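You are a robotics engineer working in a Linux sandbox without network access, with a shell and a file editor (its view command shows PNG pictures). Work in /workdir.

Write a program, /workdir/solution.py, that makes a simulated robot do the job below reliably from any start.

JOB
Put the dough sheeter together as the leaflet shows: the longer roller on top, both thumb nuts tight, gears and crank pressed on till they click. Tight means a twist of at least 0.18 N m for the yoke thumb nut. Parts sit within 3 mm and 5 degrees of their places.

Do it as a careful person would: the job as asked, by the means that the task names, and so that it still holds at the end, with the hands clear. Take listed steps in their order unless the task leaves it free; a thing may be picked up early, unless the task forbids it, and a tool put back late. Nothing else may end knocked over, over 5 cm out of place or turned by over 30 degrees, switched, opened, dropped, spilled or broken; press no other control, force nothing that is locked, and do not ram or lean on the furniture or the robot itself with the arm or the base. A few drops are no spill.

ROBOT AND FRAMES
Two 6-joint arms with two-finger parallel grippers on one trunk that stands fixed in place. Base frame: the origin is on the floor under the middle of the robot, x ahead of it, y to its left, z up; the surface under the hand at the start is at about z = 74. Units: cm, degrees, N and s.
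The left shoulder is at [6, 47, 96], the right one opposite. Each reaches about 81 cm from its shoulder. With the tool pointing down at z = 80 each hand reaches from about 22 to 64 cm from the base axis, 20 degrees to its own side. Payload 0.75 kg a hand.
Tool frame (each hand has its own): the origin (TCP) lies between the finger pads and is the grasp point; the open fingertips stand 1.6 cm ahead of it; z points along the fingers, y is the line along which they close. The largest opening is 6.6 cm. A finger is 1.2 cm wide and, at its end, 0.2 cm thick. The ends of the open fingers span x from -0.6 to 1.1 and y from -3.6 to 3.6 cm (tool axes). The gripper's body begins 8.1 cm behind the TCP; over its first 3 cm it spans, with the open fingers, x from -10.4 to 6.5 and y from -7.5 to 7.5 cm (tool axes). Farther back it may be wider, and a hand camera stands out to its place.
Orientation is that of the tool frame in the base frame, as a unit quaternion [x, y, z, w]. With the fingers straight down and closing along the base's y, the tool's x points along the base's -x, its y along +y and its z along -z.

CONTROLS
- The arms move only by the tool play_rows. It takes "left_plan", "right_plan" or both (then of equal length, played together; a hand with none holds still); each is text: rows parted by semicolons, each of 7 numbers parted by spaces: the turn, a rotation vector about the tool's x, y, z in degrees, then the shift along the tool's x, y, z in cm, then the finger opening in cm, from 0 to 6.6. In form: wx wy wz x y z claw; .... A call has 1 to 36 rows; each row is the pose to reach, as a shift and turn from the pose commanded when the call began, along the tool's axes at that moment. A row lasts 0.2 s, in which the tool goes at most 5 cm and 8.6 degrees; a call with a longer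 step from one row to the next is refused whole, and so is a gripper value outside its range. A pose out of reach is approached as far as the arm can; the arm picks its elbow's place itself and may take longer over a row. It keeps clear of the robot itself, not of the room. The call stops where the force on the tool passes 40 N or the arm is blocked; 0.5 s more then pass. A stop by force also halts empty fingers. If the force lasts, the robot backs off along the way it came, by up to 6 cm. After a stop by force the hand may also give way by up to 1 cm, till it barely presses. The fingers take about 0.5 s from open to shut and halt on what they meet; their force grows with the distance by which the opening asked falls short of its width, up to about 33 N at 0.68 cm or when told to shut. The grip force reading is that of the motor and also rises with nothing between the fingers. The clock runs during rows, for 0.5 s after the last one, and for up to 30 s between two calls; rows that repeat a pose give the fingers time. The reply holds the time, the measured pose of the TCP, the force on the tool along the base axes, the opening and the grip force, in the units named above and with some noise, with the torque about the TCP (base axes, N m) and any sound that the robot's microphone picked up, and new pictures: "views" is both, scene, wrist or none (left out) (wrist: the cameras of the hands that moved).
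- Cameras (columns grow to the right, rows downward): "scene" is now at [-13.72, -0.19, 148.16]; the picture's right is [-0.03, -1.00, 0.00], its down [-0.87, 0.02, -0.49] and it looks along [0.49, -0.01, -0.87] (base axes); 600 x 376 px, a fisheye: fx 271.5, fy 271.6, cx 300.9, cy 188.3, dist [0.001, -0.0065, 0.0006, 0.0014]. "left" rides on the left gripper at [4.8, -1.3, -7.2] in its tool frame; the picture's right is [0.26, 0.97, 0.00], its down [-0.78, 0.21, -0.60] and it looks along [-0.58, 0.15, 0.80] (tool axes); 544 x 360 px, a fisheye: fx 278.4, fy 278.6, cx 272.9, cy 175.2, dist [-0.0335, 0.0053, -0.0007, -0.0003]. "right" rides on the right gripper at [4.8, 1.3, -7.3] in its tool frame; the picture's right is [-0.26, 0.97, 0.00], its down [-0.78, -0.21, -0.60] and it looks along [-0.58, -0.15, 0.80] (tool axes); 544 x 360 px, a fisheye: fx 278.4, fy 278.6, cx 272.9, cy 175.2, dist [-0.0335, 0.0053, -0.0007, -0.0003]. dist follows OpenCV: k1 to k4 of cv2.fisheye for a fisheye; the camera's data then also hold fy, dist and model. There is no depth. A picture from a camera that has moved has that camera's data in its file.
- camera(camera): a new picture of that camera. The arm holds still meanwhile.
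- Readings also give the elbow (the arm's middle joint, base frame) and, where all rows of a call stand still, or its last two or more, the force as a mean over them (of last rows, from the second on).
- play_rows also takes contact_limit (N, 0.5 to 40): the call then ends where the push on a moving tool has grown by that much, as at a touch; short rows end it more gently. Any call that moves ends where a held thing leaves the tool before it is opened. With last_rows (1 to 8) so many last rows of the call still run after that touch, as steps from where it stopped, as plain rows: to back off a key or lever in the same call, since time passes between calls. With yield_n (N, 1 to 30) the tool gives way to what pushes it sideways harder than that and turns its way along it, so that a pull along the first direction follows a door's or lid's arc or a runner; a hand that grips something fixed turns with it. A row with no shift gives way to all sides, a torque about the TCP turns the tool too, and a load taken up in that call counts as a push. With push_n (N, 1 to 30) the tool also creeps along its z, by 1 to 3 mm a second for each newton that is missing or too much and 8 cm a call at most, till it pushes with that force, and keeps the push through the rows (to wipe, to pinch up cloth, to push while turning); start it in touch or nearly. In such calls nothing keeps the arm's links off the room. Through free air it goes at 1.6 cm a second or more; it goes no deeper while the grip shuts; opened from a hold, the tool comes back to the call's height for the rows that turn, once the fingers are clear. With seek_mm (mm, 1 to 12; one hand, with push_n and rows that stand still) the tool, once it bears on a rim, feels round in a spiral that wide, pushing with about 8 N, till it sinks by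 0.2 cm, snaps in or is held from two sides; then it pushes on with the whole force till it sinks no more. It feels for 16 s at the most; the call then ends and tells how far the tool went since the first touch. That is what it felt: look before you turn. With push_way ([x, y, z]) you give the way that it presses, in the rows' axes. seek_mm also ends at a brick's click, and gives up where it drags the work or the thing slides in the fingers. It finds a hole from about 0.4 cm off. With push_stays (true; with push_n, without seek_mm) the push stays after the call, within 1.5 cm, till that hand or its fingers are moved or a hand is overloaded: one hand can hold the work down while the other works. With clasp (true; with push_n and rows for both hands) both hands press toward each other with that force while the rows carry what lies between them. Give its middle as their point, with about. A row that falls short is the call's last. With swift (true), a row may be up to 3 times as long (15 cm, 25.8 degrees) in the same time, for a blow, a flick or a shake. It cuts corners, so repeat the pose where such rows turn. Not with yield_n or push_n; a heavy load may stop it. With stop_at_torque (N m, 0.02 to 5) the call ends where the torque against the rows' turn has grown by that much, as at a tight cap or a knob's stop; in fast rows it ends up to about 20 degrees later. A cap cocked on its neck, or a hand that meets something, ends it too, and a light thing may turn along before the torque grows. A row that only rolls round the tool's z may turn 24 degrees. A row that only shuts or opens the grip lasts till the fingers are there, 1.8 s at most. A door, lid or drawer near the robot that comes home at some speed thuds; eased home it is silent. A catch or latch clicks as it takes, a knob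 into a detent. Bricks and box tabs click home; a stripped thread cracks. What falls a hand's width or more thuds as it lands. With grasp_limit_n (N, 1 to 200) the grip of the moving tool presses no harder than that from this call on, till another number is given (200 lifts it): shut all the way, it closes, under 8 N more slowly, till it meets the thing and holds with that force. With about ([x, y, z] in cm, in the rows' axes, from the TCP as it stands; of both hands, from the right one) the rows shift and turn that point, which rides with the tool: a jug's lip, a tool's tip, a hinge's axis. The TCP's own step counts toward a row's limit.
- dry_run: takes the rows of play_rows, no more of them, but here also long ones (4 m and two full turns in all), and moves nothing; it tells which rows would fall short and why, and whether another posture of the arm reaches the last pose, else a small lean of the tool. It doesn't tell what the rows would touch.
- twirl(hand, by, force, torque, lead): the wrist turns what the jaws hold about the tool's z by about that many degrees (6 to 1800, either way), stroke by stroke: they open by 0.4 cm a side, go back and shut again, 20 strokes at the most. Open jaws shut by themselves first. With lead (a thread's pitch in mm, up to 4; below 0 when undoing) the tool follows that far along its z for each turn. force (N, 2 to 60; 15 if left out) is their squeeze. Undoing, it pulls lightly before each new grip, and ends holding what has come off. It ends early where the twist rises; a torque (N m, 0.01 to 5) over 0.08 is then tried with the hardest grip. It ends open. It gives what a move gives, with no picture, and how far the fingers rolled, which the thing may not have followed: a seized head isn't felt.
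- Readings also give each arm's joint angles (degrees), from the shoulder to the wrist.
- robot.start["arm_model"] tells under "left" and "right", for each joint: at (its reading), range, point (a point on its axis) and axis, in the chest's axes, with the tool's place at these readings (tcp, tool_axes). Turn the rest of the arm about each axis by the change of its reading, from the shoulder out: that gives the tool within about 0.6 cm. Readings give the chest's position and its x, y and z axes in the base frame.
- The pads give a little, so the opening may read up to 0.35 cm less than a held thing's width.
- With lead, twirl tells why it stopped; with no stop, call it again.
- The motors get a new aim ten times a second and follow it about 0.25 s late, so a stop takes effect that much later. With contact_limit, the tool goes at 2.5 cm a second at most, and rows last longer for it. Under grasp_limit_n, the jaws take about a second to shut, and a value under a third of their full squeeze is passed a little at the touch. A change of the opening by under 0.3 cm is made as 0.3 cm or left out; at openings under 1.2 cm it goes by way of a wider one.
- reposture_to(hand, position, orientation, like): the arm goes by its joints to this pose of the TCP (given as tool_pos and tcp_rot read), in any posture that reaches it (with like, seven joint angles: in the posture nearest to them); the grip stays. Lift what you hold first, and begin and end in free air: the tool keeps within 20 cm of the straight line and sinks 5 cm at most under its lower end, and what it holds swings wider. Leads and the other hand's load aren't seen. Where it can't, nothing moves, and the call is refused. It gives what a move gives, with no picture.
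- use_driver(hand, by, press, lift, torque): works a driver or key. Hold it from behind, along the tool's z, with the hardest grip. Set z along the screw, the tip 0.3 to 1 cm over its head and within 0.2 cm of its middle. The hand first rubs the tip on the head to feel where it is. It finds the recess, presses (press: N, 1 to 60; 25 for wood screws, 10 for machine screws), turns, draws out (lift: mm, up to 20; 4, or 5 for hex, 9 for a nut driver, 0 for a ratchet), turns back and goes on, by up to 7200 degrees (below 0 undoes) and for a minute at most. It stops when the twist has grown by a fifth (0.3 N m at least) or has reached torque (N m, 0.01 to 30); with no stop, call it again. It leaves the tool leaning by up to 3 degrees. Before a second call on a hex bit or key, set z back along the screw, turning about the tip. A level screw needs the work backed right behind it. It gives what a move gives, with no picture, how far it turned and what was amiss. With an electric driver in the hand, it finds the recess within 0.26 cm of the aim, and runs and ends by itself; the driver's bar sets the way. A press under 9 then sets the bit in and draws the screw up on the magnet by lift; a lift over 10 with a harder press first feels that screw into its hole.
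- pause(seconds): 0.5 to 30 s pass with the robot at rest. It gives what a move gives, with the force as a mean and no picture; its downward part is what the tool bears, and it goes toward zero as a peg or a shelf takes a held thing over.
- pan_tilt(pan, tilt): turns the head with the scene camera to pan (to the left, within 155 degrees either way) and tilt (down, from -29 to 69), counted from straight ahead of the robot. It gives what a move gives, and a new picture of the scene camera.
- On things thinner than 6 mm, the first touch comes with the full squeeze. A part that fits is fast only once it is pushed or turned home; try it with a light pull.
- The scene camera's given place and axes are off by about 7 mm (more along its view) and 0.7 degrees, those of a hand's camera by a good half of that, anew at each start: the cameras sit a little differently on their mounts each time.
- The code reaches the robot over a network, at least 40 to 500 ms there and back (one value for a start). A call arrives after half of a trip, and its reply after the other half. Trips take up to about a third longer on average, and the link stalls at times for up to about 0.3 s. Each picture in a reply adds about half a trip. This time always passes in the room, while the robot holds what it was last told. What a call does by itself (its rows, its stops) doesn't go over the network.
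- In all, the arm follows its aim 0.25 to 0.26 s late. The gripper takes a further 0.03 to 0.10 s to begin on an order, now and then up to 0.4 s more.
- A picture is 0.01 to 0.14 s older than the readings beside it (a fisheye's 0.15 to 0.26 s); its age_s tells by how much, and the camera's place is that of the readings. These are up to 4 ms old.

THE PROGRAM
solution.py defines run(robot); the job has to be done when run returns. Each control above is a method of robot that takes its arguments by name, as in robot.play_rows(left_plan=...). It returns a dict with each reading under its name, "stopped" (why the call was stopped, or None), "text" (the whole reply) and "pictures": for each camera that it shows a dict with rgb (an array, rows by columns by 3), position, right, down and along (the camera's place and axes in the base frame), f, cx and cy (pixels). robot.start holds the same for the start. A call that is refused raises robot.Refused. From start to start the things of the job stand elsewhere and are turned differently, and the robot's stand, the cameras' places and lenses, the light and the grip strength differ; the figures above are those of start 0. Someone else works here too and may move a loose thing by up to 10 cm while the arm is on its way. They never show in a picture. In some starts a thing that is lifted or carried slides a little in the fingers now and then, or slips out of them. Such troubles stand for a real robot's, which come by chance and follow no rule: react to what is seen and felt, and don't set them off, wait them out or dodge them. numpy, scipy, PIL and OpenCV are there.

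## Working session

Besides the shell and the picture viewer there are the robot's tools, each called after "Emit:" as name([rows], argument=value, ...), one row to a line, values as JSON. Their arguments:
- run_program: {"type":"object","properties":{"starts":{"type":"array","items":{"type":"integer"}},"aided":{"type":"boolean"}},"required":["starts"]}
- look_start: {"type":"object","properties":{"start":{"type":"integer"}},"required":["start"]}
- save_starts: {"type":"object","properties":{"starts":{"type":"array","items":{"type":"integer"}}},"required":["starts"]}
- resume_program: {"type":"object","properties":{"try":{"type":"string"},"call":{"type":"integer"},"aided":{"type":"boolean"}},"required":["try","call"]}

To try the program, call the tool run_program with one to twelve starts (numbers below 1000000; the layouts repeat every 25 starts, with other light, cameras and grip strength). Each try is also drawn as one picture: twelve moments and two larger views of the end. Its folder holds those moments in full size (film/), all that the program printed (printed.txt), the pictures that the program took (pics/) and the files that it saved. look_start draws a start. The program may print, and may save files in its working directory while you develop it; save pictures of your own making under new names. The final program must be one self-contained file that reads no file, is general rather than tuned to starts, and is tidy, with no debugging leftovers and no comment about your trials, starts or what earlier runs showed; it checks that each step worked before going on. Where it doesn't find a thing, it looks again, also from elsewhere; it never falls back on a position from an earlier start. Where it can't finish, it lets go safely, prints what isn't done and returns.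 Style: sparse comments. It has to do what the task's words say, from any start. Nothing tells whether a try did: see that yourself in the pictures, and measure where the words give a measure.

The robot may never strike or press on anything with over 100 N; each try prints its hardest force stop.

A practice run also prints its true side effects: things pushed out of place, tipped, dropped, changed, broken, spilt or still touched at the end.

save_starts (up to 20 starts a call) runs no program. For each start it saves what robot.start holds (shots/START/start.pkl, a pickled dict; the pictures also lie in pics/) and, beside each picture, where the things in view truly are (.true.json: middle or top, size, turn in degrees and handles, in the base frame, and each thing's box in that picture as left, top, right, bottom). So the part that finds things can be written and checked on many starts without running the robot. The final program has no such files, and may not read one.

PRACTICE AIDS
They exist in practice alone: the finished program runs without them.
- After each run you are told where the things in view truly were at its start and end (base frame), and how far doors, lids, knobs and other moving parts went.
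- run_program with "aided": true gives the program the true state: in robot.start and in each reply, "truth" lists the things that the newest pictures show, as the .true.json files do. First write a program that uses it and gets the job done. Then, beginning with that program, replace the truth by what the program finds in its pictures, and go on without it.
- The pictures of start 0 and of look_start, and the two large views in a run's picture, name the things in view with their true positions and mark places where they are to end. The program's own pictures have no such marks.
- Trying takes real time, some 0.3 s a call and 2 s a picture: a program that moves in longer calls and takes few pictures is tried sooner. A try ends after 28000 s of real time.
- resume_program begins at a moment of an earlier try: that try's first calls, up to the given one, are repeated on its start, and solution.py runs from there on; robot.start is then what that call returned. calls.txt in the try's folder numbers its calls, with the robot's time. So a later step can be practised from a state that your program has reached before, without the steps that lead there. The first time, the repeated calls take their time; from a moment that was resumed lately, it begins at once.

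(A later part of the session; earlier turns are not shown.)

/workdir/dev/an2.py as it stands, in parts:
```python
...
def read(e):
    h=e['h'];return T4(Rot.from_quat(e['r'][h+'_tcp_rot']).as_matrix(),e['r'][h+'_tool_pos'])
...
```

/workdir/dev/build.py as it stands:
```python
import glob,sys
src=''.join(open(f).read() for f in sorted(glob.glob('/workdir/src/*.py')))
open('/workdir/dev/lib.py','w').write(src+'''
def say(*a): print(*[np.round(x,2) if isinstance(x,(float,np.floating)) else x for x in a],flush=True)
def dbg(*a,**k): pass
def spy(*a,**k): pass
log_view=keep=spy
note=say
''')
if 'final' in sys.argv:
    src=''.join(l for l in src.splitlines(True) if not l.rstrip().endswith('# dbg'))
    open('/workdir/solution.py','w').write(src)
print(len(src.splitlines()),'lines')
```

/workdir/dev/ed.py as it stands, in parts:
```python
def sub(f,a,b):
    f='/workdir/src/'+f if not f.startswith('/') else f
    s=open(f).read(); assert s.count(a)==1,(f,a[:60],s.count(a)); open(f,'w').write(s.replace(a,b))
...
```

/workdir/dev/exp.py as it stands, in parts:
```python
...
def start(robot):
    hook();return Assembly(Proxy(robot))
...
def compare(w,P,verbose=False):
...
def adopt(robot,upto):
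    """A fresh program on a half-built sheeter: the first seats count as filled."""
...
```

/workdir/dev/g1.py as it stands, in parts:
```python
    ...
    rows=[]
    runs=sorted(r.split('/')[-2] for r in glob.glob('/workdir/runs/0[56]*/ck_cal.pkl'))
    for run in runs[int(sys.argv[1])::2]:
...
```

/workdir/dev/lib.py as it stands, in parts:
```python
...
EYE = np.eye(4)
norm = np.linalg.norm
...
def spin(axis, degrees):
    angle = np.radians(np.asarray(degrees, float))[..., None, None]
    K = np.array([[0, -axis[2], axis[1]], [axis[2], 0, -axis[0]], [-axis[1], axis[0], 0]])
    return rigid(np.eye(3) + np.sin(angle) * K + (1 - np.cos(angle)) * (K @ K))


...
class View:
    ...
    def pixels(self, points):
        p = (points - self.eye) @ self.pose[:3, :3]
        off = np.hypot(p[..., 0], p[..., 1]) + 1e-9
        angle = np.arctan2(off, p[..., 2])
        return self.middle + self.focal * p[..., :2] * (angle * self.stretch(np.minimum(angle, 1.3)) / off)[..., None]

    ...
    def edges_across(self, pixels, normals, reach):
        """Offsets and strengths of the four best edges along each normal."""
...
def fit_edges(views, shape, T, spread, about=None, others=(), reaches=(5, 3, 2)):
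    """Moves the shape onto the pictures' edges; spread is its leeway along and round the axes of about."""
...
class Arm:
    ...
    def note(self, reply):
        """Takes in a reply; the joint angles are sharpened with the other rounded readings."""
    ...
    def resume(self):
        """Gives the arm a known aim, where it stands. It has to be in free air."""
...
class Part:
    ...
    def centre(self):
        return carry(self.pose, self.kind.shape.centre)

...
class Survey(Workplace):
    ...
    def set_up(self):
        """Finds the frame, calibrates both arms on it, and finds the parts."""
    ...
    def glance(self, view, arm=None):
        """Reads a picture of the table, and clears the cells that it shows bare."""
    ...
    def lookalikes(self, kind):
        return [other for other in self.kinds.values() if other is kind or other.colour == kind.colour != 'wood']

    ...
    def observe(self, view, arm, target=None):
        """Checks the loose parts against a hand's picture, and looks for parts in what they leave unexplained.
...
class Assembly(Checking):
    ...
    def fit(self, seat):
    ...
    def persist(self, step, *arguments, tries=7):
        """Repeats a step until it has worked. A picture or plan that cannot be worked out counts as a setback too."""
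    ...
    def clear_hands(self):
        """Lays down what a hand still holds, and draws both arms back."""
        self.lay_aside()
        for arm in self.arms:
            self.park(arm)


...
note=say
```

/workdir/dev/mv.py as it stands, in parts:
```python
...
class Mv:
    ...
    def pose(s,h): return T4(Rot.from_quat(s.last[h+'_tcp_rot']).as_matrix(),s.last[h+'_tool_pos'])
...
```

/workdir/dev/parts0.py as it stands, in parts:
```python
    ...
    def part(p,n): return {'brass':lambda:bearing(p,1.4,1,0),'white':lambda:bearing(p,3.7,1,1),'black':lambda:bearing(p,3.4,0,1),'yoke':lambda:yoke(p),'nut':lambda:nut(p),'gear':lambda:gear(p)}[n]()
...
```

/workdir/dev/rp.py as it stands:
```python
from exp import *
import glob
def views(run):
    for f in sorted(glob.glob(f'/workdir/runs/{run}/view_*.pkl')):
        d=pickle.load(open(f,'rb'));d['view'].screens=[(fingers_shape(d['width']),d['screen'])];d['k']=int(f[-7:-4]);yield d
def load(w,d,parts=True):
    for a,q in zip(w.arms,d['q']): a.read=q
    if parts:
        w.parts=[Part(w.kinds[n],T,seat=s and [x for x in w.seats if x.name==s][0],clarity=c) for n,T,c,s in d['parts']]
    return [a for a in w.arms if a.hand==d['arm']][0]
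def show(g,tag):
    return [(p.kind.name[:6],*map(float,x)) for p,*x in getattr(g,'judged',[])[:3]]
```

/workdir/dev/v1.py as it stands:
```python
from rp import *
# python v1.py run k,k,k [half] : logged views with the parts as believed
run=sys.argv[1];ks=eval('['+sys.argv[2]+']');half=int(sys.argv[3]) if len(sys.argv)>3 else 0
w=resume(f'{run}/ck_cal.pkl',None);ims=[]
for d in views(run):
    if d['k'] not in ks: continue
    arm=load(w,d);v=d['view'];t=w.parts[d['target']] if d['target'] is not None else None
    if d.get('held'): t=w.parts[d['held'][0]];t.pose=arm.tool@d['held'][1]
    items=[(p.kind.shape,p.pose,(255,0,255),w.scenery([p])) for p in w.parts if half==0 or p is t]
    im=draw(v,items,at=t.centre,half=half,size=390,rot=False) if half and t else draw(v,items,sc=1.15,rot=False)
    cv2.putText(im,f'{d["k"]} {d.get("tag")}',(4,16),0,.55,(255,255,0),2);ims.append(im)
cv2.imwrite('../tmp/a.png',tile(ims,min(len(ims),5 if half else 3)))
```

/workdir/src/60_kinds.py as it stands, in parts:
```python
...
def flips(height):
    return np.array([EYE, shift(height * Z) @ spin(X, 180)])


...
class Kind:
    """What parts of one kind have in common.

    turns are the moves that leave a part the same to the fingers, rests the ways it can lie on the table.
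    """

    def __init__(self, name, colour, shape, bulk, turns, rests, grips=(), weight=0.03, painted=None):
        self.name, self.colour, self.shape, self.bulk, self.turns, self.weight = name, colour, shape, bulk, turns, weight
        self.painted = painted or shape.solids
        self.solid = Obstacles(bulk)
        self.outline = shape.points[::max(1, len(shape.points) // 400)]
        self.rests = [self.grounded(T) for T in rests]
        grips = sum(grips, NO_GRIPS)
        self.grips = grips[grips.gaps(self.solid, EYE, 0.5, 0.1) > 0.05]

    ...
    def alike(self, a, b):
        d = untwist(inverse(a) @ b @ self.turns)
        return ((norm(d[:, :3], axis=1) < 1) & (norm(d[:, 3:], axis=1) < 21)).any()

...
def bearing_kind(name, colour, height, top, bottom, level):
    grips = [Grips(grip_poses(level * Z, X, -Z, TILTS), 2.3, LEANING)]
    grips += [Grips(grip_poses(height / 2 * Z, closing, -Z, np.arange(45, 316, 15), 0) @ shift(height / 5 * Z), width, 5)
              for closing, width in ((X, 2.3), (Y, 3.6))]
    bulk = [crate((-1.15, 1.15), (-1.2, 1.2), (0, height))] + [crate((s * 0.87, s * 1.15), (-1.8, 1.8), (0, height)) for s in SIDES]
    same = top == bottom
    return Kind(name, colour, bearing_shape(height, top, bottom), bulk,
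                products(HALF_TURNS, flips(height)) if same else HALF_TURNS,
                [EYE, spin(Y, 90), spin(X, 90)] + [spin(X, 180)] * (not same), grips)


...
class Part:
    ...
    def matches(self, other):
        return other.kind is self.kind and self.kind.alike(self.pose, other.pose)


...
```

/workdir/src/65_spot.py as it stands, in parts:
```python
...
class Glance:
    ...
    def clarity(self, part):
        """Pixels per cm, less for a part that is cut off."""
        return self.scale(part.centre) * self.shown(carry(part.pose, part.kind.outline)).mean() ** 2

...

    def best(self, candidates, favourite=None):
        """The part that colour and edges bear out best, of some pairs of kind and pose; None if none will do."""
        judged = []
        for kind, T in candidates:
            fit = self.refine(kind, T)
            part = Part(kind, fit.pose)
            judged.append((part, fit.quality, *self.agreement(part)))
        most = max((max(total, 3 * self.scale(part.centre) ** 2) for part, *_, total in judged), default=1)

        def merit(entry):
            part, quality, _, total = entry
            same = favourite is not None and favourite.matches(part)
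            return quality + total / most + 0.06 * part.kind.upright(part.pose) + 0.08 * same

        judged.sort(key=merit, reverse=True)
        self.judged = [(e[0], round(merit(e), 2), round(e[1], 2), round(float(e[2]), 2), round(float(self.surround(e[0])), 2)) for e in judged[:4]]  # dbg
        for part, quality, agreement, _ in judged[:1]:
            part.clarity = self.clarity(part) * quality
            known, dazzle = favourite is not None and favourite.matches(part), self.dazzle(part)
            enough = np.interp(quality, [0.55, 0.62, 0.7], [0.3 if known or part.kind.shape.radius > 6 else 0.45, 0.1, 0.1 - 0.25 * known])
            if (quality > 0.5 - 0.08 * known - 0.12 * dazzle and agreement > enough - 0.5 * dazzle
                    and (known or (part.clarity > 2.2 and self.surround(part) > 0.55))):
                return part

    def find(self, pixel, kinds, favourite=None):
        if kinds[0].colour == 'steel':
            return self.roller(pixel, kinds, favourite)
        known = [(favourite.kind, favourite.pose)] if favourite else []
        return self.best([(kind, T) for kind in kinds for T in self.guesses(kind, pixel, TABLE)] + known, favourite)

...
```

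```bash
cd /workdir/dev; cat c10.py s1.py; cat ../src/83_check.py
```

```text
from rp import *
import lib,os
lib.log_view=lambda *a,**k:None
last=[];lib.say=lambda *a:last.append(a)
R=sorted(r for r in os.listdir('../runs') if r[:3] in ('053','054','058'))[int(sys.argv[1])::2]
for run in R:
    w=resume(f'{run}/ck_s14.pkl',None);out=[];seen=0
    for d in views(run):
        if d['tag']!='seated' or d['target'] is None: continue
        nm=d['parts'][d['target']][0]
        if nm not in ('bottom bearing','crank') or (nm=='crank' and seen): continue
        seen+=nm=='crank'
        arm=load(w,d);c=w.parts[d['target']];c.home=c.pose;t=time.process_time()
        T=w.read_seat(d['view'],arm,c);a=last[-1]
        el=90-angle_between(d['view'].eye-c.centre,Z)
        if a[1]>0: out.append(f"{nm[:2]}[el{el:.0f} q{a[1]:.2f} c{a[3]:.2f} s{a[5]:.2f} t{a[7]:.0f}{' NONE' if T is None else ''}]")
    print(run,*out,f'{time.process_time()-t:.1f}s',flush=True)
from rp import *
import re,collections
S=collections.defaultdict(list)
for run in sorted(r for r in os.listdir('../runs') if r[:3] in ('051','053','054','058')):
    L=open(f'../runs/{run}/log.txt').read().split('\n');seat=None;k=0
    for i,l in enumerate(L):
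        m=re.match(r'== checkpoint s(\d+)',l)
        if m: seat=int(m[1])
        if l.startswith('  down'): k=0
        if l.startswith('  seated'):
            q,sup,col,_,sh=l.split()[1:6]
            S[(['brass','brass','roller','white','white','roller','black','black','yoke','yoke','nut','nut','gear','gear','crank'][seat],min(k,1))].append((float(q),float(col),float(sh),float(sup)));k+=1
for key,v in sorted(S.items()):
    v=np.array(v);ok=(v[:,3]>25)&((v[:,0]>.66)|(v[:,0]+v[:,1]**2/2>.8))
    print(key,len(v),'ok',ok.sum(),'q',np.percentile(v[:,0],[0,5,25,50,90]).round(2),'col',np.percentile(v[:,1],[5,25,50]).round(2),'short',np.percentile(v[ok,2],[0,5,50,95,100]).round(2) if ok.any() else '')


# ---------------------------------------------------------------- checking a seat

class Checking(Raking):
    def colour_of(self, view, arm, part, others):
        """How much of what the picture should show of a part has its colour."""
        glance = self.glance(view, arm)
        if glance is None:
            return 0
        pixels = np.argwhere(glance.silhouette(part.kind.painted, part.pose))[:, ::-1]
        pixels = pixels[view.inside(pixels)][::len(pixels) // 300 + 1]
        if not len(pixels):
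            return 0
        reach = norm(part.centre - view.eye) + np.linspace(-1, 1, 100) * part.kind.shape.radius
        points = view.eye + view.rays(pixels)[:, None] * reach[:, None]
        inside = part.kind.solid.nearest(carry(inverse(part.pose), points)) < 0
        shown = inside.any(1) & ~view.hidden(points[np.arange(len(points)), inside.argmax(1)], others)
        return view.lookup(glance.shares[part.kind.colour], pixels[shown]).sum() / (shown.sum() + 5)

    def read_seat(self, view, arm, part):
        """The pose of a part in its seat, or on the way into it, if the picture plainly shows it there."""
        seat, shape = part.seat, part.kind.shape
        log_view(self, view, arm, part, 'seated')  # dbg
        tweak = self.frame_near(view, seat) @ inverse(self.frame)
        others = [(other, tweak @ T) for other, T in self.scenery([part])]
        axes = tweak @ self.frame @ shift(carry(seat.pose, seat.middle))
        turning = seat.snaps or len(seat.swings) > 0
        steps = lattice(np.arange(-0.75, seat.depth + 0.3, 0.15), np.arange(-16, 17, 4) if turning else [0])
        moves = axes @ twist(np.c_[-steps[:, :1] * seat.way, steps[:, 1:] * Y]) @ inverse(axes)
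        spread = np.r_[0.04 + 0.16 * np.abs(seat.way), 0.7 + 4 * turning * Y]
        guesses = [T for swing in (EYE, *seat.swings)
                   for T in rank_moves(view, shape, tweak @ part.home @ swing, moves, others, keep=3 if swing is EYE else 1)]
        fits = [fit_edges([view], shape, T, spread, axes, others, (4, 3, 2)) for T in [tweak @ part.pose, *guesses]]
        fit = max(fits, key=lambda fit: fit.quality + 0.08 * (fit is fits[0]))
        colour = self.colour_of(view, arm, Part(part.kind, fit.pose), others)
        say('  seated', fit.quality, fit.support, colour, 'short', self.shortfall(seat, inverse(tweak) @ fit.pose), 'tilt', angle_between(fit.pose[:3, 2], part.home[:3, 2]))  # dbg
        if fit.support > 25 and (fit.quality > 0.66 or fit.quality + colour ** 2 / 2 > 0.8):
            return inverse(tweak) @ fit.pose
        return None

    def shortfall(self, seat, pose):
        return (carry(seat.pose, seat.middle) - carry(inverse(self.frame) @ pose, seat.middle)) @ seat.way

    def view_seat(self, part, way):
        """Brings a camera to where it sees best how far a seated part lies along a way. Returns the arm."""
        shape, others, fingers, choices = part.kind.shape, self.scenery([part]), fingers_shape(OPEN), []
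        for arm in self.arms:
            for q in self.viewpoints(arm, np.tile(part.centre, (1500, 1)), (16, 26), lowest=15)[:25]:
                tool = arm.chain.tool(q)
                view = arm.lens.copy(tool @ arm.mount, None)
                view.screens = [(fingers, tool)]
                *_, rate, weights = view.edges(shape, part.pose, others)
                choices.append((np.abs(rate @ self.frame[:3, :3] @ way) @ weights / (15 + travel(arm.q, q)), arm, q))
        if not choices:
            raise Setback(f'the {part.seat.name} cannot be looked at')
        _, arm, q = max(choices, key=lambda choice: choice[0])
        self.go(arm, q, OPEN)
        return arm

    def seated(self, part, arm=None, thread=1):
        """Looks whether a part is down in its seat, a nut but for its thread. One that is not there at all is lost."""
        seat, stuck = part.seat, []
        for look in range(5):
            arm = arm if arm and not look else self.view_seat(part, seat.way)
            pose = self.read_seat(arm.look(), arm, part)
            if pose is None:
                continue
            down = self.shortfall(seat, pose) < 0.38 + thread * seat.thread and angle_between(pose[:3, 2], part.home[:3, 2]) < 25
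            if part.clicked or (down and not seat.snaps):
                part.pose = part.pose @ spin(Z, seat.snaps * untwist(inverse(part.pose) @ pose)[5])
                return True
            stuck.append(pose)
            if len(stuck) == 2:
                part.pose = pose
                return False
        if part.clicked:
            return True
        self.forget(part)
        raise Setback(f'the {seat.name} is not in its seat')

    def take_back(self, part):
        """Draws a stuck part out again."""
        seat, planner, turns = part.seat, Planner(self, part), part.kind.turns
        out = -(seat.depth + 3 - self.shortfall(seat, part.pose)) * self.frame[:3, :3] @ seat.way
        site = Site(part.pose @ turns, np.zeros(len(turns)), seat, np.tile(out, (len(turns), 1)))
        sites = [site, *planner.relay_sites(80), seat_site(seat, self.frame)]
        stance = planner.search(sites, part.kind.grips)[1] or planner.search(sites, part.kind.grips + planner.makeshift_grips(60000))[1]
        if stance is None:
            raise Setback(f'the {seat.name} is stuck out of reach')
        self.go(stance.arm, stance.arm.chain.joints(stance.clear), self.widest(part, stance))
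        self.take(part, stance)
        part.withdraw()
```

```bash
cd /workdir/dev; cat > /tmp/e.py <<'E'
from ed import *
sub('60_kinds.py','''    turns are the moves that leave a part the same to the fingers, rests the ways it can lie on the table.
''','''    turns are the moves that leave a part the same to the fingers, twins others that leave its outline the same,
    and rests the ways it can lie on the table.
''')
sub('60_kinds.py',"weight=0.03, painted=None):","weight=0.03, painted=None, twins=()):")
sub('60_kinds.py',"        self.painted = painted or shape.solids\n","        self.painted, self.twins = painted or shape.solids, twins\n")
sub('60_kinds.py',"[spin(X, 180)] * (not same), grips)","[spin(X, 180)] * (not same), grips, twins=[flips(height)[1]] * (not same))")
sub('65_spot.py','''    def best(self, candidates, favourite=None):''','''    def right_way_up(self, kind, T):
        """Of a pose and its twins, the one with most edges that the picture shows and fewest that it does not."""
        fits = [fit_edges([self.view], kind.shape, T @ twin, np.zeros(6), others=self.scenery, reaches=(2,)) for twin in (EYE, *kind.twins)]
        return max(fits, key=lambda fit: fit.support * (1 - 0.5 / (fit.quality + 1e-9)) + 2 * (fit is fits[0])).pose

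    def best(self, candidates, favourite=None):''')
sub('65_spot.py','''            part.clarity = self.clarity(part) * quality
''','''            part.pose, part.clarity = self.right_way_up(part.kind, part.pose), self.clarity(part) * quality
''')
E
PYTHONPATH=. python /tmp/e.py; python build.py
cat > g3.py <<'E'
from rp import *
import sys
lib.say=lambda *a:None;lib.log_view=lambda *a:None;lib.spy=lambda *a:None
runs=sorted(r.split('/')[-2] for r in glob.glob('/workdir/runs/0[56]*/ck_cal.pkl'));n=0
for run in runs[int(sys.argv[1])::2]:
    try: w=resume(f'{run}/ck_s1.pkl',None)
    except Exception as e: continue
    out=[]
    for d in views(run):
        if d['tag']!='table' or d['target'] is None or 'bearing' not in d['parts'][d['target']][0]: continue
        arm=load(w,d);t=w.parts[d['target']];v=d['view']
        if d.get('held'): continue
        g=w.glance(v,arm)
        if g is None: continue
        n+=1
        f=g.find(v.pixels(t.centre),w.lookalikes(t.kind),t)
        if f is None: out.append(f"{d['k']}:none")
        elif not t.matches(f):
            tw=any(t.kind.alike(t.pose@x,f.pose) for x in t.kind.twins)
            out.append(f"{d['k']}:{t.kind.name[:3]}{'FLIP' if tw else 'moved'}")
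    if out: print(run,*out,flush=True)
print(n)
E
(python g3.py 0 > /tmp/o0 & python g3.py 1 > /tmp/o1; wait); cat /tmp/o0 /tmp/o1
```

```text
3068 lines
051_start129 55:none
051_start131 41:none
053_start141 54:none
053_start147 30:none
054_start152 31:none
054_start155 63:none
058_start161 52:botFLIP
058_start165 42:botFLIP
058_start167 38:botFLIP 40:botFLIP 42:botFLIP 43:botFLIP 45:botFLIP 46:botFLIP 69:midmoved
058_start169 63:none
063_start187 38:none
063_start189 33:none
063_start193 84:topFLIP 86:topFLIP 87:topFLIP 90:topFLIP 91:topFLIP 94:topFLIP 95:topFLIP 98:topFLIP 99:topFLIP 102:topFLIP 103:topFLIP 107:topFLIP 108:topFLIP 111:topFLIP
063_start195 55:none 56:midmoved
329
051_start132 38:none
051_start134 71:midmoved
051_start136 56:none
053_start146 25:none
053_start154 39:none
054_start151 51:none
054_start153 41:none
058_start170 52:none
058_start179 23:none
063_start188 23:none
063_start190 29:none
063_start192 24:none
063_start194 48:none 49:botmoved
063_start196 64:none
320
```

```bash
cd /workdir/dev; grep -n "view 5[0-6] " -A2 ../runs/058_start161/log.txt | cut -c1-150 | head -30; python v1.py 058_start161 51,52,53,54,55 70; (python c10.py 0 > /tmp/o0 & python c10.py 1 > /tmp/o1; wait); cat /tmp/o0 /tmp/o1 | cut -c1-260 | grep -c . ; cat /tmp/o0 /tmp/o1 | grep -o "bo\[[^]]*\]" | awk '{print}' | python -c "
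import sys,re,numpy as np
L=sys.stdin.read().split('\n')[:-1]
A=np.array([[float(x) for x in re.findall(r'-?\d+\.?\d*',l)] for l in L]);ok=np.array(['NONE' not in l for l in L])
print(len(L),ok.sum(),np.percentile(A[ok],[0,5,50,95,100],axis=0).round(2))
for l,a,o in zip(L,A,ok):
    if o and (a[3]>.3 or a[4]>15): print(l)
"
```

```text
67:  [view 50 table]
68-  hover [ 0.02 -0.06 -0.    0.01  0.01  0.61] 13.03 16
69-  at part [-0.04 -0.03 -0.07  0.11  0.15 -0.07] open 3.9
--
71:  [view 51 hold]
72-  hold  [-0.05 -0.02 -0.01  0.15 -0.01 -0.45] q 0.68 | loose [-0.02 -0.02 -0.08  0.88  0.2  -0.61] 0.7
73-  laid [59.33 25.18 75.8 ] [ 0.1   0.08 -0.06  0.02 -0.16  0.14] [-1.2  0.6  2. ]
74:  [view 52 table]
75-right bottom bearing cost 3.66 left direct [58.82 25.05 75.8 ] t 505.2 call 174
76:  [view 53 table]
77-  hover [-0.07 -0.03 -0.    0.    0.02  0.54] 10.0 16
78-  at part [-0.13  0.01 -0.08  0.06 -0.18 -0.3 ] open 4.7
--
80:  [view 54 hold]
81-  hold  [-0.06 -0.01 -0.   -0.05  0.02 -0.11] q 0.55 | loose [-0.14  0.01  0.14 -0.02 -3.23 -0.11] 0.58
82:  [view 55 hold]
83-  hold  [ 0.    0.    0.01  0.   -0.2  -0.06] q 0.61 | loose [-0.03  0.01  0.05  0.03 -2.96  0.04] 0.63
84-  frame [-0.02  0.05 -0.01  0.05  0.03 -0.01] q 0.72 233.79
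--
92:  [view 56 seated]
93-  frame [-0.03  0.01 -0.    0.07  0.   -0.04] q 0.72 285.28
94-  seated 0.62 112.92 0.94 short 0.14
36
79 70 [[ 1.60e+01  5.50e-01  6.50e-01 -1.70e-01  0.00e+00]
 [ 2.26e+01  6.00e-01  7.60e-01 -1.00e-01  0.00e+00]
 [ 7.25e+01  6.70e-01  9.00e-01 -3.00e-02  1.00e+00]
 [ 8.40e+01  7.20e-01  9.60e-01  5.00e-02  2.00e+00]
 [ 8.70e+01  7.30e-01  9.70e-01  8.00e-02  2.00e+00]]
```

View /workdir/tmp/a.png

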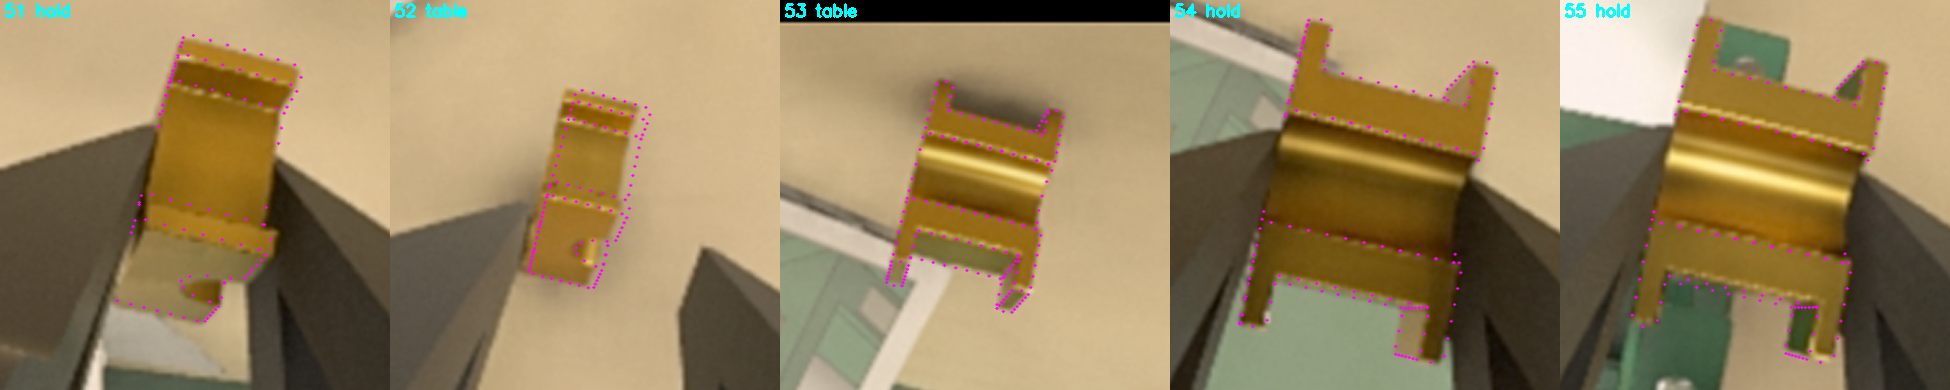

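```bash
cd /workdir/dev; cat > /tmp/t.py <<'E'
from rp import *
lib.say=lambda *a:None;lib.log_view=lambda *a:None;lib.spy=lambda *a:None
for run,ks in (('058_start161',[52]),('058_start165',[42]),('058_start167',[38]),('051_start125',[75])):
  w=resume(f'{run}/ck_s1.pkl',None)
  for d in views(run):
    if d['k'] not in ks: continue
    arm=load(w,d);t=w.parts[d['target']];v=d['view'];g=w.glance(v,arm)
    o=g.right_way_up
    def spy(kind,T):
        print('  winner matches',kind.alike(t.pose,T),[(round(f.support,1),round(f.quality,2),round(f.support*(1-.5/f.quality),1)) for f in [fit_edges([v],kind.shape,T@x,np.zeros(6),others=g.scenery,reaches=(2,)) for x in (EYE,*kind.twins)]]);return o(kind,T)
    g.right_way_up=spy
    f=g.find(v.pixels(t.centre),w.lookalikes(t.kind),t)
    print(run,t.matches(f),[(t.matches(p),*map(float,x)) for p,*x in g.judged])
E
PYTHONPATH=. python /tmp/t.py;  python v1.py 058_start165 41,42,43,44 70
```

```text
Traceback (most recent call last):
  File "/tmp/t.py", line 1, in <module>
    from rp import *
  File "/workdir/dev/rp.py", line 1, in <module>
    from exp import *
  File "/workdir/dev/exp.py", line 1, in <module>
    from devtools import *
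  File "/workdir/dev/devtools.py", line 3, in <module>
    from lib import *
  File "/workdir/dev/lib.py", line 12, in <module>
    import cv2
ModuleNotFoundError: No module named 'cv2'
```

View /workdir/tmp/a.png

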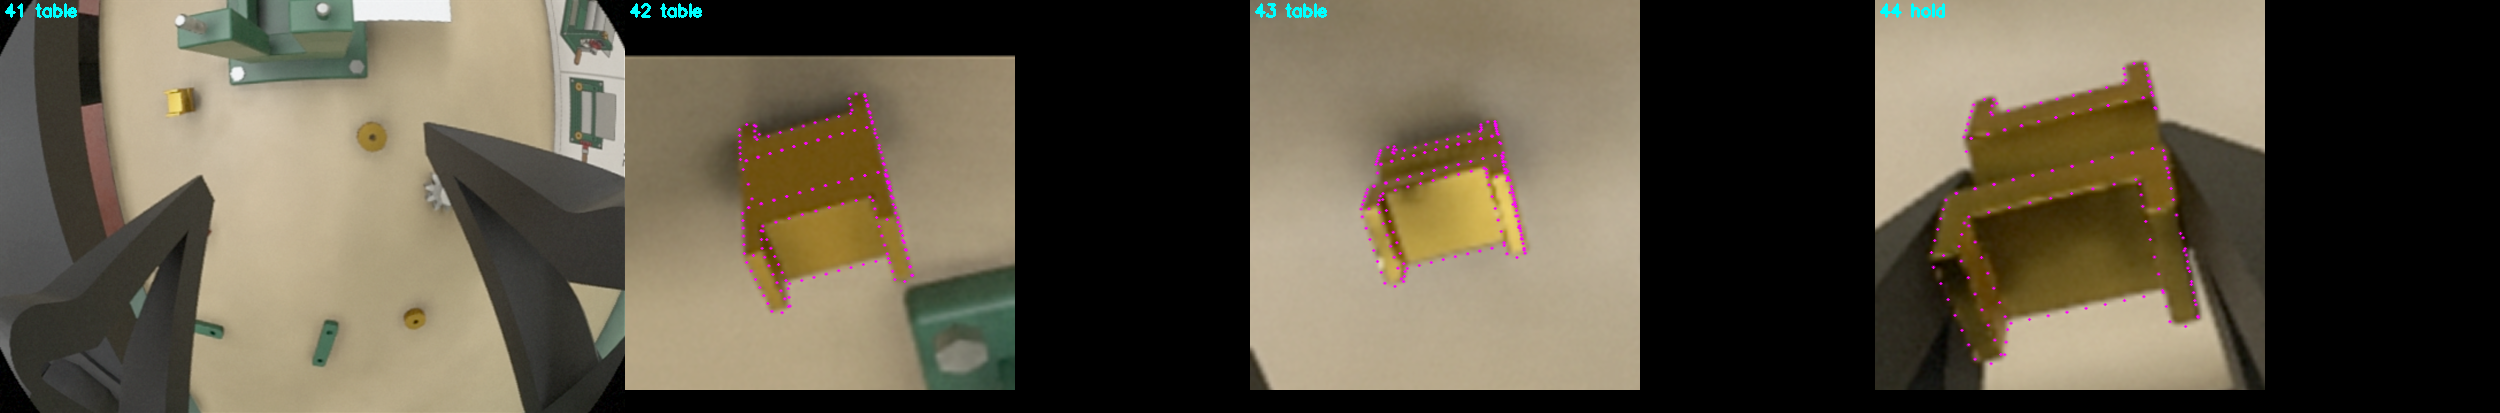

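```bash
cd /workdir/dev; PYTHONPATH=.:$PYTHONPATH python /tmp/t.py
```

```text
  winner matches True [(np.float64(65.2), np.float64(0.67), np.float64(16.5)), (np.float64(82.5), np.float64(0.66), np.float64(20.2))]
058_start161 False [(np.False_, 1.75, 0.67, 0.83, 1.0), (np.True_, 1.75, 0.67, 0.83, 1.0), (np.False_, 1.66, 0.66, 0.82, 1.0), (np.False_, 1.44, 0.53, 0.73, 1.0)]
  winner matches False [(np.float64(97.7), np.float64(0.71), np.float64(29.1)), (np.float64(102.5), np.float64(0.57), np.float64(12.9))]
058_start165 False [(np.False_, 1.71, 0.71, 0.85, 0.93), (np.True_, 1.64, 0.57, 0.85, 0.92), (np.True_, 1.64, 0.57, 0.85, 0.92), (np.False_, 1.28, 0.42, 0.85, 0.84)]
  winner matches False [(np.float64(78.0), np.float64(0.64), np.float64(17.0)), (np.float64(90.3), np.float64(0.57), np.float64(11.7))]
058_start167 False [(np.False_, 1.64, 0.64, 0.65, 1.0), (np.True_, 1.64, 0.57, 0.63, 1.0), (np.True_, 1.63, 0.56, 0.63, 1.0), (False, 1.51, 0.64, 0.85, 0.87)]
  winner matches True [(np.float64(98.5), np.float64(0.74), np.float64(32.2)), (np.float64(121.7), np.float64(0.69), np.float64(33.7))]
051_start125 True [(np.True_, 1.82, 0.74, 0.56, 0.83), (np.True_, 1.82, 0.74, 0.56, 0.83), (np.False_, 1.69, 0.69, 0.56, 0.83), (np.False_, 1.56, 0.57, 0.59, 0.79)]
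```

```bash
cd /workdir/dev; cat > /tmp/e.py <<'E'
from ed import *
sub('60_kinds.py','''twins others that leave its outline the same,
    and rests''','''twin one that leaves only its outline the same,
    and rests''')
sub('60_kinds.py',"twins=()):","twin=None):")
sub('60_kinds.py',"self.painted, self.twins = painted or shape.solids, twins","self.painted, self.twin = painted or shape.solids, twin")
sub('60_kinds.py',"twins=[flips(height)[1]] * (not same))","twin=None if same else flips(height)[1])")
s=open('../src/65_spot.py').read()
a=s.index('    def right_way_up');b=s.index('    def best(')
s=s[:a]+'''    def right_way_up(self, kind, T):
        """Tells a pose from its twin by the edges that only one of them has."""
        poses, scores = (T, T @ kind.twin), []
        edges = [self.view.edges(kind.shape, pose, self.scenery) for pose in poses]
        for (_, pixels, normals, _, weights), (_, rivals, *_) in (edges, edges[::-1]):
            own = norm(pixels[:, None] - rivals, axis=2).min(1) > 3
            offsets, strengths = self.view.edges_across(pixels, normals, 2)
            shown = (strengths * np.exp(-0.5 * offsets ** 2)).sum(1)
            scores.append((weights * own) @ (shown / (shown + 0.25) - 0.5))
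        return poses[int(scores[1] > scores[0] + 2)]

'''+s[b:]
open('../src/65_spot.py','w').write(s)
sub('65_spot.py','''            part.pose, part.clarity = self.right_way_up(part.kind, part.pose), self.clarity(part) * quality
''','''            if part.kind.twin is not None and quality > 0.4:
                part.pose = self.right_way_up(part.kind, part.pose)
            part.clarity = self.clarity(part) * quality
''')
E
PYTHONPATH=. python /tmp/e.py; python build.py; sed -i 's/for x in t.kind.twins)/for x in [t.kind.twin] if x is not None)/' g3.py
(python g3.py 0 > /tmp/o0 & python g3.py 1 > /tmp/o1; wait); cat /tmp/o0 /tmp/o1 | grep -v ":none$"; ls *.py | head -0; grep -l "save_starts\|shots" *.py | head
```

```text
3076 lines
058_start165 42:botFLIP
058_start167 38:botFLIP 40:botFLIP 42:botFLIP 43:botFLIP 45:botFLIP 46:botFLIP 69:midmoved
063_start193 84:topFLIP 86:topFLIP 87:topFLIP 90:topFLIP 91:topFLIP 94:topFLIP 95:topFLIP 98:topFLIP 99:topFLIP 102:topFLIP 103:topFLIP 107:topFLIP 108:topFLIP 111:topFLIP
063_start195 55:none 56:midmoved
329
051_start134 71:midmoved
063_start194 48:none 49:botmoved
320
an7.py
ex3.py
fg0.py
fg2.py
frs.py
v2.py
v3.py
v4.py
```

```bash
cd /workdir/dev; cat > g4.py <<'E'
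from rp import *
import sys
lib.say=lambda *a:None;lib.log_view=lambda *a:None;lib.spy=lambda *a:None
runs=sorted(r.split('/')[-2] for r in glob.glob('/workdir/runs/0[56][38]*/ck_cal.pkl'))
for run in runs[int(sys.argv[1])::2]:
    try: w=resume(f'{run}/ck_cal.pkl',None);ref=resume(f'{run}/ck_s0.pkl',None)
    except Exception as e: continue
    for d in views(run):
        if d['n']>ref.robot.n: break
        arm=load(w,d,False);w.observe(d['view'],arm)
    print(run,compare(w,ref.parts),flush=True)
E
(timeout 560 python g4.py 0 > /tmp/o0 & timeout 560 python g4.py 1 > /tmp/o1; wait); cat /tmp/o0 /tmp/o1 | cut -c1-200
```

```text
053_start137 bad 0 off [0. 0. 0.] 
053_start139 bad 1 off [0. 0. 0.] white gear:0.3/180/c6
053_start141 bad 0 off [0. 0. 0.] 
053_start143 bad 0 off [0. 0. 0.] 
053_start145 bad 0 off [0. 0. 0.] 
053_start147 bad 0 off [0. 0. 0.] 
058_start161 bad 0 off [0. 0. 0.] 
058_start163 bad 0 off [0. 0. 0.] 
058_start165 bad 0 off [0. 0. 0.] 
058_start167 bad 0 off [0. 0. 0.] 
058_start169 bad 0 off [0. 0. 0.] 
058_start171 bad 0 off [0. 0. 0.] 
063_start185 bad 0 off [0. 0. 0.] 
063_start187 bad 0 off [0. 0. 0.] 
063_start189 bad 0 off [0. 0. 0.] 
063_start191 bad 0 off [0. 0. 0.] 
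053_start138 bad 0 off [0. 0. 0.] 
053_start140 bad 0 off [0. 0. 0.] 
053_start142 bad 0 off [0. 0. 0.] 
053_start144 bad 0 off [0. 0. 0.] 
053_start146 bad 0 off [0. 0. 0.] 
053_start154 bad 0 off [0. 0. 0.] 
058_start162 bad 0 off [0. 0. 0.] 
058_start164 bad 0 off [0. 0. 0.] 
058_start166 bad 0 off [0. 0. 0.] 
058_start168 bad 0 off [0. 0. 0.] 
058_start170 bad 0 off [0. 0. 0.] 
058_start179 bad 1 off [0. 0. 0.] top bearing:MISSING
063_start186 bad 0 off [0. 0. 0.] 
063_start188 bad 0 off [0. 0. 0.] 
063_start190 bad 0 off [0. 0. 0.] 
063_start192 bad 0 off [0. 0. 0.] 
```

```bash
cd /workdir/dev; mkdir -p /tmp/old; cp /tmp/lib_before.py /tmp/old/lib.py; cp rp.py exp.py devtools.py /tmp/old/; sed "s#glob.glob('/workdir/runs/0\[56\]\[38\]\*/ck_cal.pkl')#['/058_start179/','/053_start139/']#" g4.py > /tmp/old/g4.py; cd /tmp/old; (python g4.py 0 & python g4.py 1; wait); cd /workdir; cat > solution.py <<'E'
import sys; sys.path.insert(0,'/workdir/dev')
from exp import *
def run(robot):
    w=adopt(robot,7); w.set_up(); w.persist(w.fit,w.seats[7]); note('DONE', robot.start['t'], w.robot.t); w.clear_hands()
E
sed -n 355,362p runs/063_start193/calls.txt | cut -c1-120
```

```text
058_start179 bad 0 off [0. 0. 0.] 
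053_start139 bad 1 off [0. 0. 0.] white gear:0.3/180/c6
355 1087.9 s play_rows
356 1089.8 s play_rows
357 1092.0 s play_rows
358 1094.9 s play_rows
359 1095.3 s camera
360 1103.3 s play_rows
361 1103.6 s camera
362 1107.8 s play_rows
```

```bash
cd /workdir/dev; cat > /tmp/old/g5.py <<'E'
from rp import *
lib.say=lambda *a:None;lib.log_view=lambda *a:None
run='058_start179'
w=resume(f'{run}/ck_cal.pkl',None);ref=resume(f'{run}/ck_s0.pkl',None)
print([p.centre for p in ref.parts if p.kind.name=='top bearing'])
for d in views(run):
    if d['n']>ref.robot.n: break
    def spy(g,c,px,found):
        if c=='black': print(d['k'],found and found.centre.round(1),found and round(found.clarity,1),show(g,'')[:2])
    lib.spy=spy
    arm=load(w,d,False);w.observe(d['view'],arm)
E
cp /tmp/old/g5.py .; (cd /tmp/old; python g5.py > /tmp/o0) & python g5.py > /tmp/o1; wait; cat /tmp/o0; echo; cat /tmp/o1
```

```text
[array([64.01, -2.26, 75.7 ]), array([35.65, 19.27, 75.7 ])]
1 None None [('top be', 1.59, 0.55, 0.67, 0.99), ('top be', 1.49, 0.49, 0.69, 0.99)]
2 [64.  -2.3 75.7] 5.1 [('top be', 1.59, 0.54, 0.61, 0.99), ('top be', 1.46, 0.5, 0.6, 0.99)]
3 [35.7 19.3 75.7] 2.5 [('top be', 1.68, 0.65, 0.62, 0.86), ('top be', 1.48, 0.52, 0.59, 0.85)]
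3 None None [('top be', 1.07, 0.37, 0.51, 0.9), ('top be', 1.06, 0.36, 0.49, 0.9)]
12 None None [('top be', 0.99, 0.41, 0.43, 0.99), ('top be', 0.93, 0.34, 0.39, 0.99)]

[array([64.01, -2.26, 75.7 ]), array([35.65, 19.27, 75.7 ])]
1 None None [('top be', 1.59, 0.55, 0.67, 0.99), ('top be', 1.49, 0.49, 0.69, 0.99)]
2 [64.  -2.3 75.7] 5.1 [('top be', 1.6, 0.54, 0.61, 0.99), ('top be', 1.47, 0.5, 0.6, 0.99)]
3 None None [('top be', 1.68, 0.65, 0.62, 0.86), ('top be', 1.56, 0.56, 0.64, 0.85)]
3 None None [('top be', 1.36, 0.36, 0.68, 0.57), ('top be', 1.32, 0.36, 0.68, 0.47)]
4 None None [('top be', 1.73, 0.67, 0.68, 0.97), ('top be', 1.59, 0.6, 0.65, 0.98)]
12 None None [('top be', 0.99, 0.41, 0.43, 0.99), ('top be', 0.94, 0.35, 0.44, 0.99)]
21 None None [('top be', 1.62, 0.62, 0.57, 0.99), ('top be', 1.49, 0.52, 0.59, 0.99)]
```

Emit:
resume_program(try="063_start193", call=359)

```text
start 193: the program ran to its end; ended at 1363 s after 94 calls; force stops 1, the hardest at 40 N; side effects: none; picture: runs/064_start193/film.png
truly, at the start (base frame, cm): brass bottom bearing middle [48.0, 31.5, 74.7], turned -74.0 degrees; brass bottom bearing middle [38.9, -5.6, 74.7], turned -67.0 degrees; white middle bearing middle [36.8, 6.1, 75.9], turned 37.0 degrees; white middle bearing middle [47.4, 6.1, 75.9], turned -66.0 degrees; black top bearing middle [38.5, 26.4, 75.7], turned 96.0 degrees; black top bearing middle [61.3, 3.2, 75.7], turned -46.0 degrees; lower sheeter roller middle [53.6, 18.8, 76.6], turned -1.0 degrees; upper sheeter roller middle [61.3, 17.9, 76.6], turned 179.0 degrees; green sheeter yoke middle [55.6, -32.4, 74.5], turned 173.0 degrees; green sheeter yoke middle [42.4, -42.7, 74.5], turned 122.0 degrees; yoke thumb nut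 middle [45.0, -34.3, 74.6], turned -36.0 degrees; yoke thumb nut middle [73.1, -38.7, 74.6], turned 62.0 degrees; white sheeter gear middle [37.1, -22.4, 75.1], turned -120.0 degrees; red sheeter gear middle [37.8, -35.7, 75.1], turned 94.0 degrees
truly, at the end (base frame, cm): brass bottom bearing middle [50.0, -17.4, 80.9], turned -90.0 degrees; brass bottom bearing middle [50.0, -2.6, 80.9], turned -90.0 degrees; white middle bearing middle [50.0, -2.5, 83.5], turned -90.0 degrees; white middle bearing middle [50.0, -17.4, 83.5], turned -90.0 degrees; black top bearing middle [50.0, -2.6, 87.0], turned -91.0 degrees; black top bearing middle [50.0, -17.3, 87.0], turned 90.0 degrees; lower sheeter roller middle [50.0, -11.0, 81.6], turned 0.0 degrees; upper sheeter roller middle [50.1, -11.8, 85.3], turned 0.0 degrees; green sheeter yoke middle [55.6, -32.4, 74.5], turned 173.0 degrees; green sheeter yoke middle [42.4, -42.7, 74.5], turned 122.0 degrees; yoke thumb nut middle [45.0, -34.3, 74.6], turned -36.0 degrees; yoke thumb nut middle [73.1, -38.7, 74.6], turned 62.0 degrees; white sheeter gear middle [37.1, -22.4, 75.1], turned -120.0 degrees; red sheeter gear middle [37.8, -35.7, 75.1], turned 94.0 degrees; sheeter crank middle [64.4, -11.9, 75.0], turned 154.0 degrees
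DONE 1095.3 1358.3
```

```bash
cd /workdir; grep -n -i "stopped" runs/064_start193/replies.txt | cut -c1-200 | head; grep -n -B1 -i "stopped" runs/063_start193/replies.txt | cut -c1-170 | head -12; grep -v "feel\|hold\|view" runs/064_start193/log.txt | cut -c1-140 | tail -22; cat > solution.py <<'E'
import sys; sys.path.insert(0,'/workdir/dev')
from exp import *
def run(robot):
    w=adopt(robot,8); w.set_up()
    with contextlib.suppress(Setback): w.persist(w.gather,tries=3)
    for s in w.seats[8:10]: w.persist(w.fit,s); w.done.append(s)
    note('DONE', robot.start['t'], w.robot.t); w.clear_hands()
E
```

```text
5243-heard: thud
5244:stopped in row 14 (left hand): the held thing left the tool; the commanded pose is now the measured one
--
5431-stops so far: 1, the hardest at 40 N
5432:stopped in row 1 (left hand): the force on the tool passed its limit at 40 N (the readings are from after the stop); the commanded pose is now the measured one
== checkpoint cal after call 40
right top bearing cost 23.34 right relay [ 50.6  -30.99  75.7 ] t 1230.7 call 45
  hover [ 0.03 -0.05 -0.   -0.01 -0.02  0.24] 12.82 16
  at part [ 0.02  0.07 -0.05  0.22  0.11  0.3 ] open 4.7
  width 2.23 of 2.3 z [ 0.12  0.49 -0.86] [2.7 1.1 0. ]
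  laid [36.47 -7.96 75.8 ] [ 0.01  0.1  -0.    0.08  0.09  0.06] [-2.5 -3.1  5.1]
right top bearing cost 13.66 left relay [36.57 -6.34 75.79] t 1272.3 call 60
  hover [-0.01  0.13 -0.01  0.   -0.    1.56] 12.18 16
  at part [-0.04 -0.01 -0.04  0.   -0.02 -0.38] open 4.7
  width 2.23 of 2.3 z [-0.05 -0.87 -0.5 ] [-0.7  2.1  1.5]
  laid [36.69 -6.76 74.  ] [ 0.07 -0.18  0.   -0.48 -0.02  0.2 ] [-0.6  2.   1.3]
right top bearing cost 0.06 right direct [36.8  -6.92 75.7 ] t 1310.0 call 73
  hover [  -0.02   -0.07   -0.     -0.03   -0.11 -179.98] 12.09 16
  at part [ 0.06 -0.05 -0.02 -0.17 -0.06  0.1 ] open 4.7
  width 2.23 of 2.3 z [-0.11  0.07 -0.99] [0.4 1.  4.9]
  frame [ 0.01  0.02  0.05  0.16 -0.11  0.16] q 0.72 156.73
  short -0.0 z [ 0.13  0.01 -0.99] right
  lined up [ 0.02 -0.08  3.81 -0.14 -0.18 -0.19]
  down 0.0 [ 0.09 -0.01  0.   -0.31 -0.37 -0.19] [-0.2  0.4 11.5]
  frame [-0.01 -0.    0.05  0.15  0.    0.18] q 0.69 159.94
  seated 0.73 59.35 0.92 short 0.07 tilt 0.43
DONE 1095.3 1358.3
```

Emit:
resume_program(try="059_start173", call=357)

```text
start 173: the program ran to its end; ended at 1414 s after 164 calls; force stops 0; side effects: none; picture: runs/065_start173/film.png
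truly, at the start (base frame, cm): brass bottom bearing middle [30.2, -13.9, 74.7], turned 18.0 degrees; brass bottom bearing middle [31.4, -27.1, 74.7], turned -66.0 degrees; white middle bearing middle [41.9, 31.5, 75.9], turned -96.0 degrees; white middle bearing middle [38.7, 18.7, 75.9], turned -130.0 degrees; black top bearing middle [29.4, 21.3, 75.7], turned 4.0 degrees; black top bearing middle [63.7, -1.0, 75.7], turned -175.0 degrees; lower sheeter roller middle [52.2, 14.2, 76.6], turned 11.0 degrees; upper sheeter roller middle [59.9, 14.9, 76.6], turned -169.0 degrees; green sheeter yoke middle [61.9, -45.8, 74.5], turned 61.0 degrees; green sheeter yoke middle [64.0, -25.1, 74.5], turned 169.0 degrees; yoke thumb nut middle [56.8, -29.0, 74.6], turned 3.0 degrees; white sheeter gear middle [42.9, -42.0, 75.1], turned 29.0 degrees; red sheeter gear middle [47.3, -33.5, 75.1], turned -55.0 degrees; sheeter crank middle [30.0, -46.5, 75.0], turned 170.0 degrees; roller rest middle [55.8, 15.8, 74.7], turned -79.0 degrees
truly, at the end (base frame, cm): brass bottom bearing middle [45.0, -22.4, 80.9], turned 90.0 degrees; white middle bearing middle [45.0, -22.4, 83.5], turned 90.0 degrees; white middle bearing middle [45.0, -7.5, 83.5], turned -90.0 degrees; black top bearing middle [45.0, -22.4, 87.0], turned 90.0 degrees; lower sheeter roller middle [45.0, -16.0, 81.6], turned 0.0 degrees; upper sheeter roller middle [45.0, -16.8, 85.3], turned -180.0 degrees; green sheeter yoke middle [45.0, -7.5, 89.3], turned 90.0 degrees; green sheeter yoke middle [45.1, -22.4, 89.3], turned -90.0 degrees; yoke thumb nut middle [56.8, -29.0, 74.6], turned 3.0 degrees; white sheeter gear middle [42.9, -42.0, 75.1], turned 29.0 degrees; red sheeter gear middle [47.3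, -33.5, 75.1], turned -55.0 degrees; sheeter crank middle [30.0, -46.5, 75.0], turned 170.0 degrees
  push yoke [44.04 -3.9  74.5 ] 16.75 True ('right', array([-8.04, -0.85]), array([37.26, -4.5 , 74.5 ])) call 70
  efforts inf 1.75
  push yoke [44.04 -3.9  74.5 ] 18.84 False ('right', array([-8.96, -0.6 ]), array([36.08, -4.57, 74.5 ])) call 93
  efforts inf 1.56
DONE 949.1 1411.3
```

```bash
cd /workdir/dev; python build.py; python build.py final; python lint.py; cp ../solution.py ../tmp/final_v3.py; wc ../solution.py; grep -n "dbg\|open(\|pickle\|/workdir\|say(\|note(" ../solution.py | head; head -30 ../solution.py
```

```text
3076 lines
3037 lines
local unused pin _side 1355
3037 lines 152242 chars
  3037  18100 152242 ../solution.py
575:        self.note(robot.start)
579:    def note(self, reply):
636:        self.note(self.robot.reposture_to(
644:        self.note(self.robot.play_rows(**{f'{self.hand}_plan': rows}, **options))
"""Assembles the dough sheeter with two arms.

Units are cm and degrees. Poses are 4x4 matrices; most helpers also take stacks of them.
"""
import contextlib
import copy
import functools
import itertools
import re
from dataclasses import dataclass

import cv2
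import numpy as np
from scipy.optimize import least_squares
from scipy.spatial import ConvexHull
from scipy.spatial.transform import Rotation


class Setback(Exception):
    """A step did not work; it may be tried again."""


# ---------------------------------------------------------------- poses

X, Y, Z = np.eye(3)
EYE = np.eye(4)
norm = np.linalg.norm


def unit(v):
```

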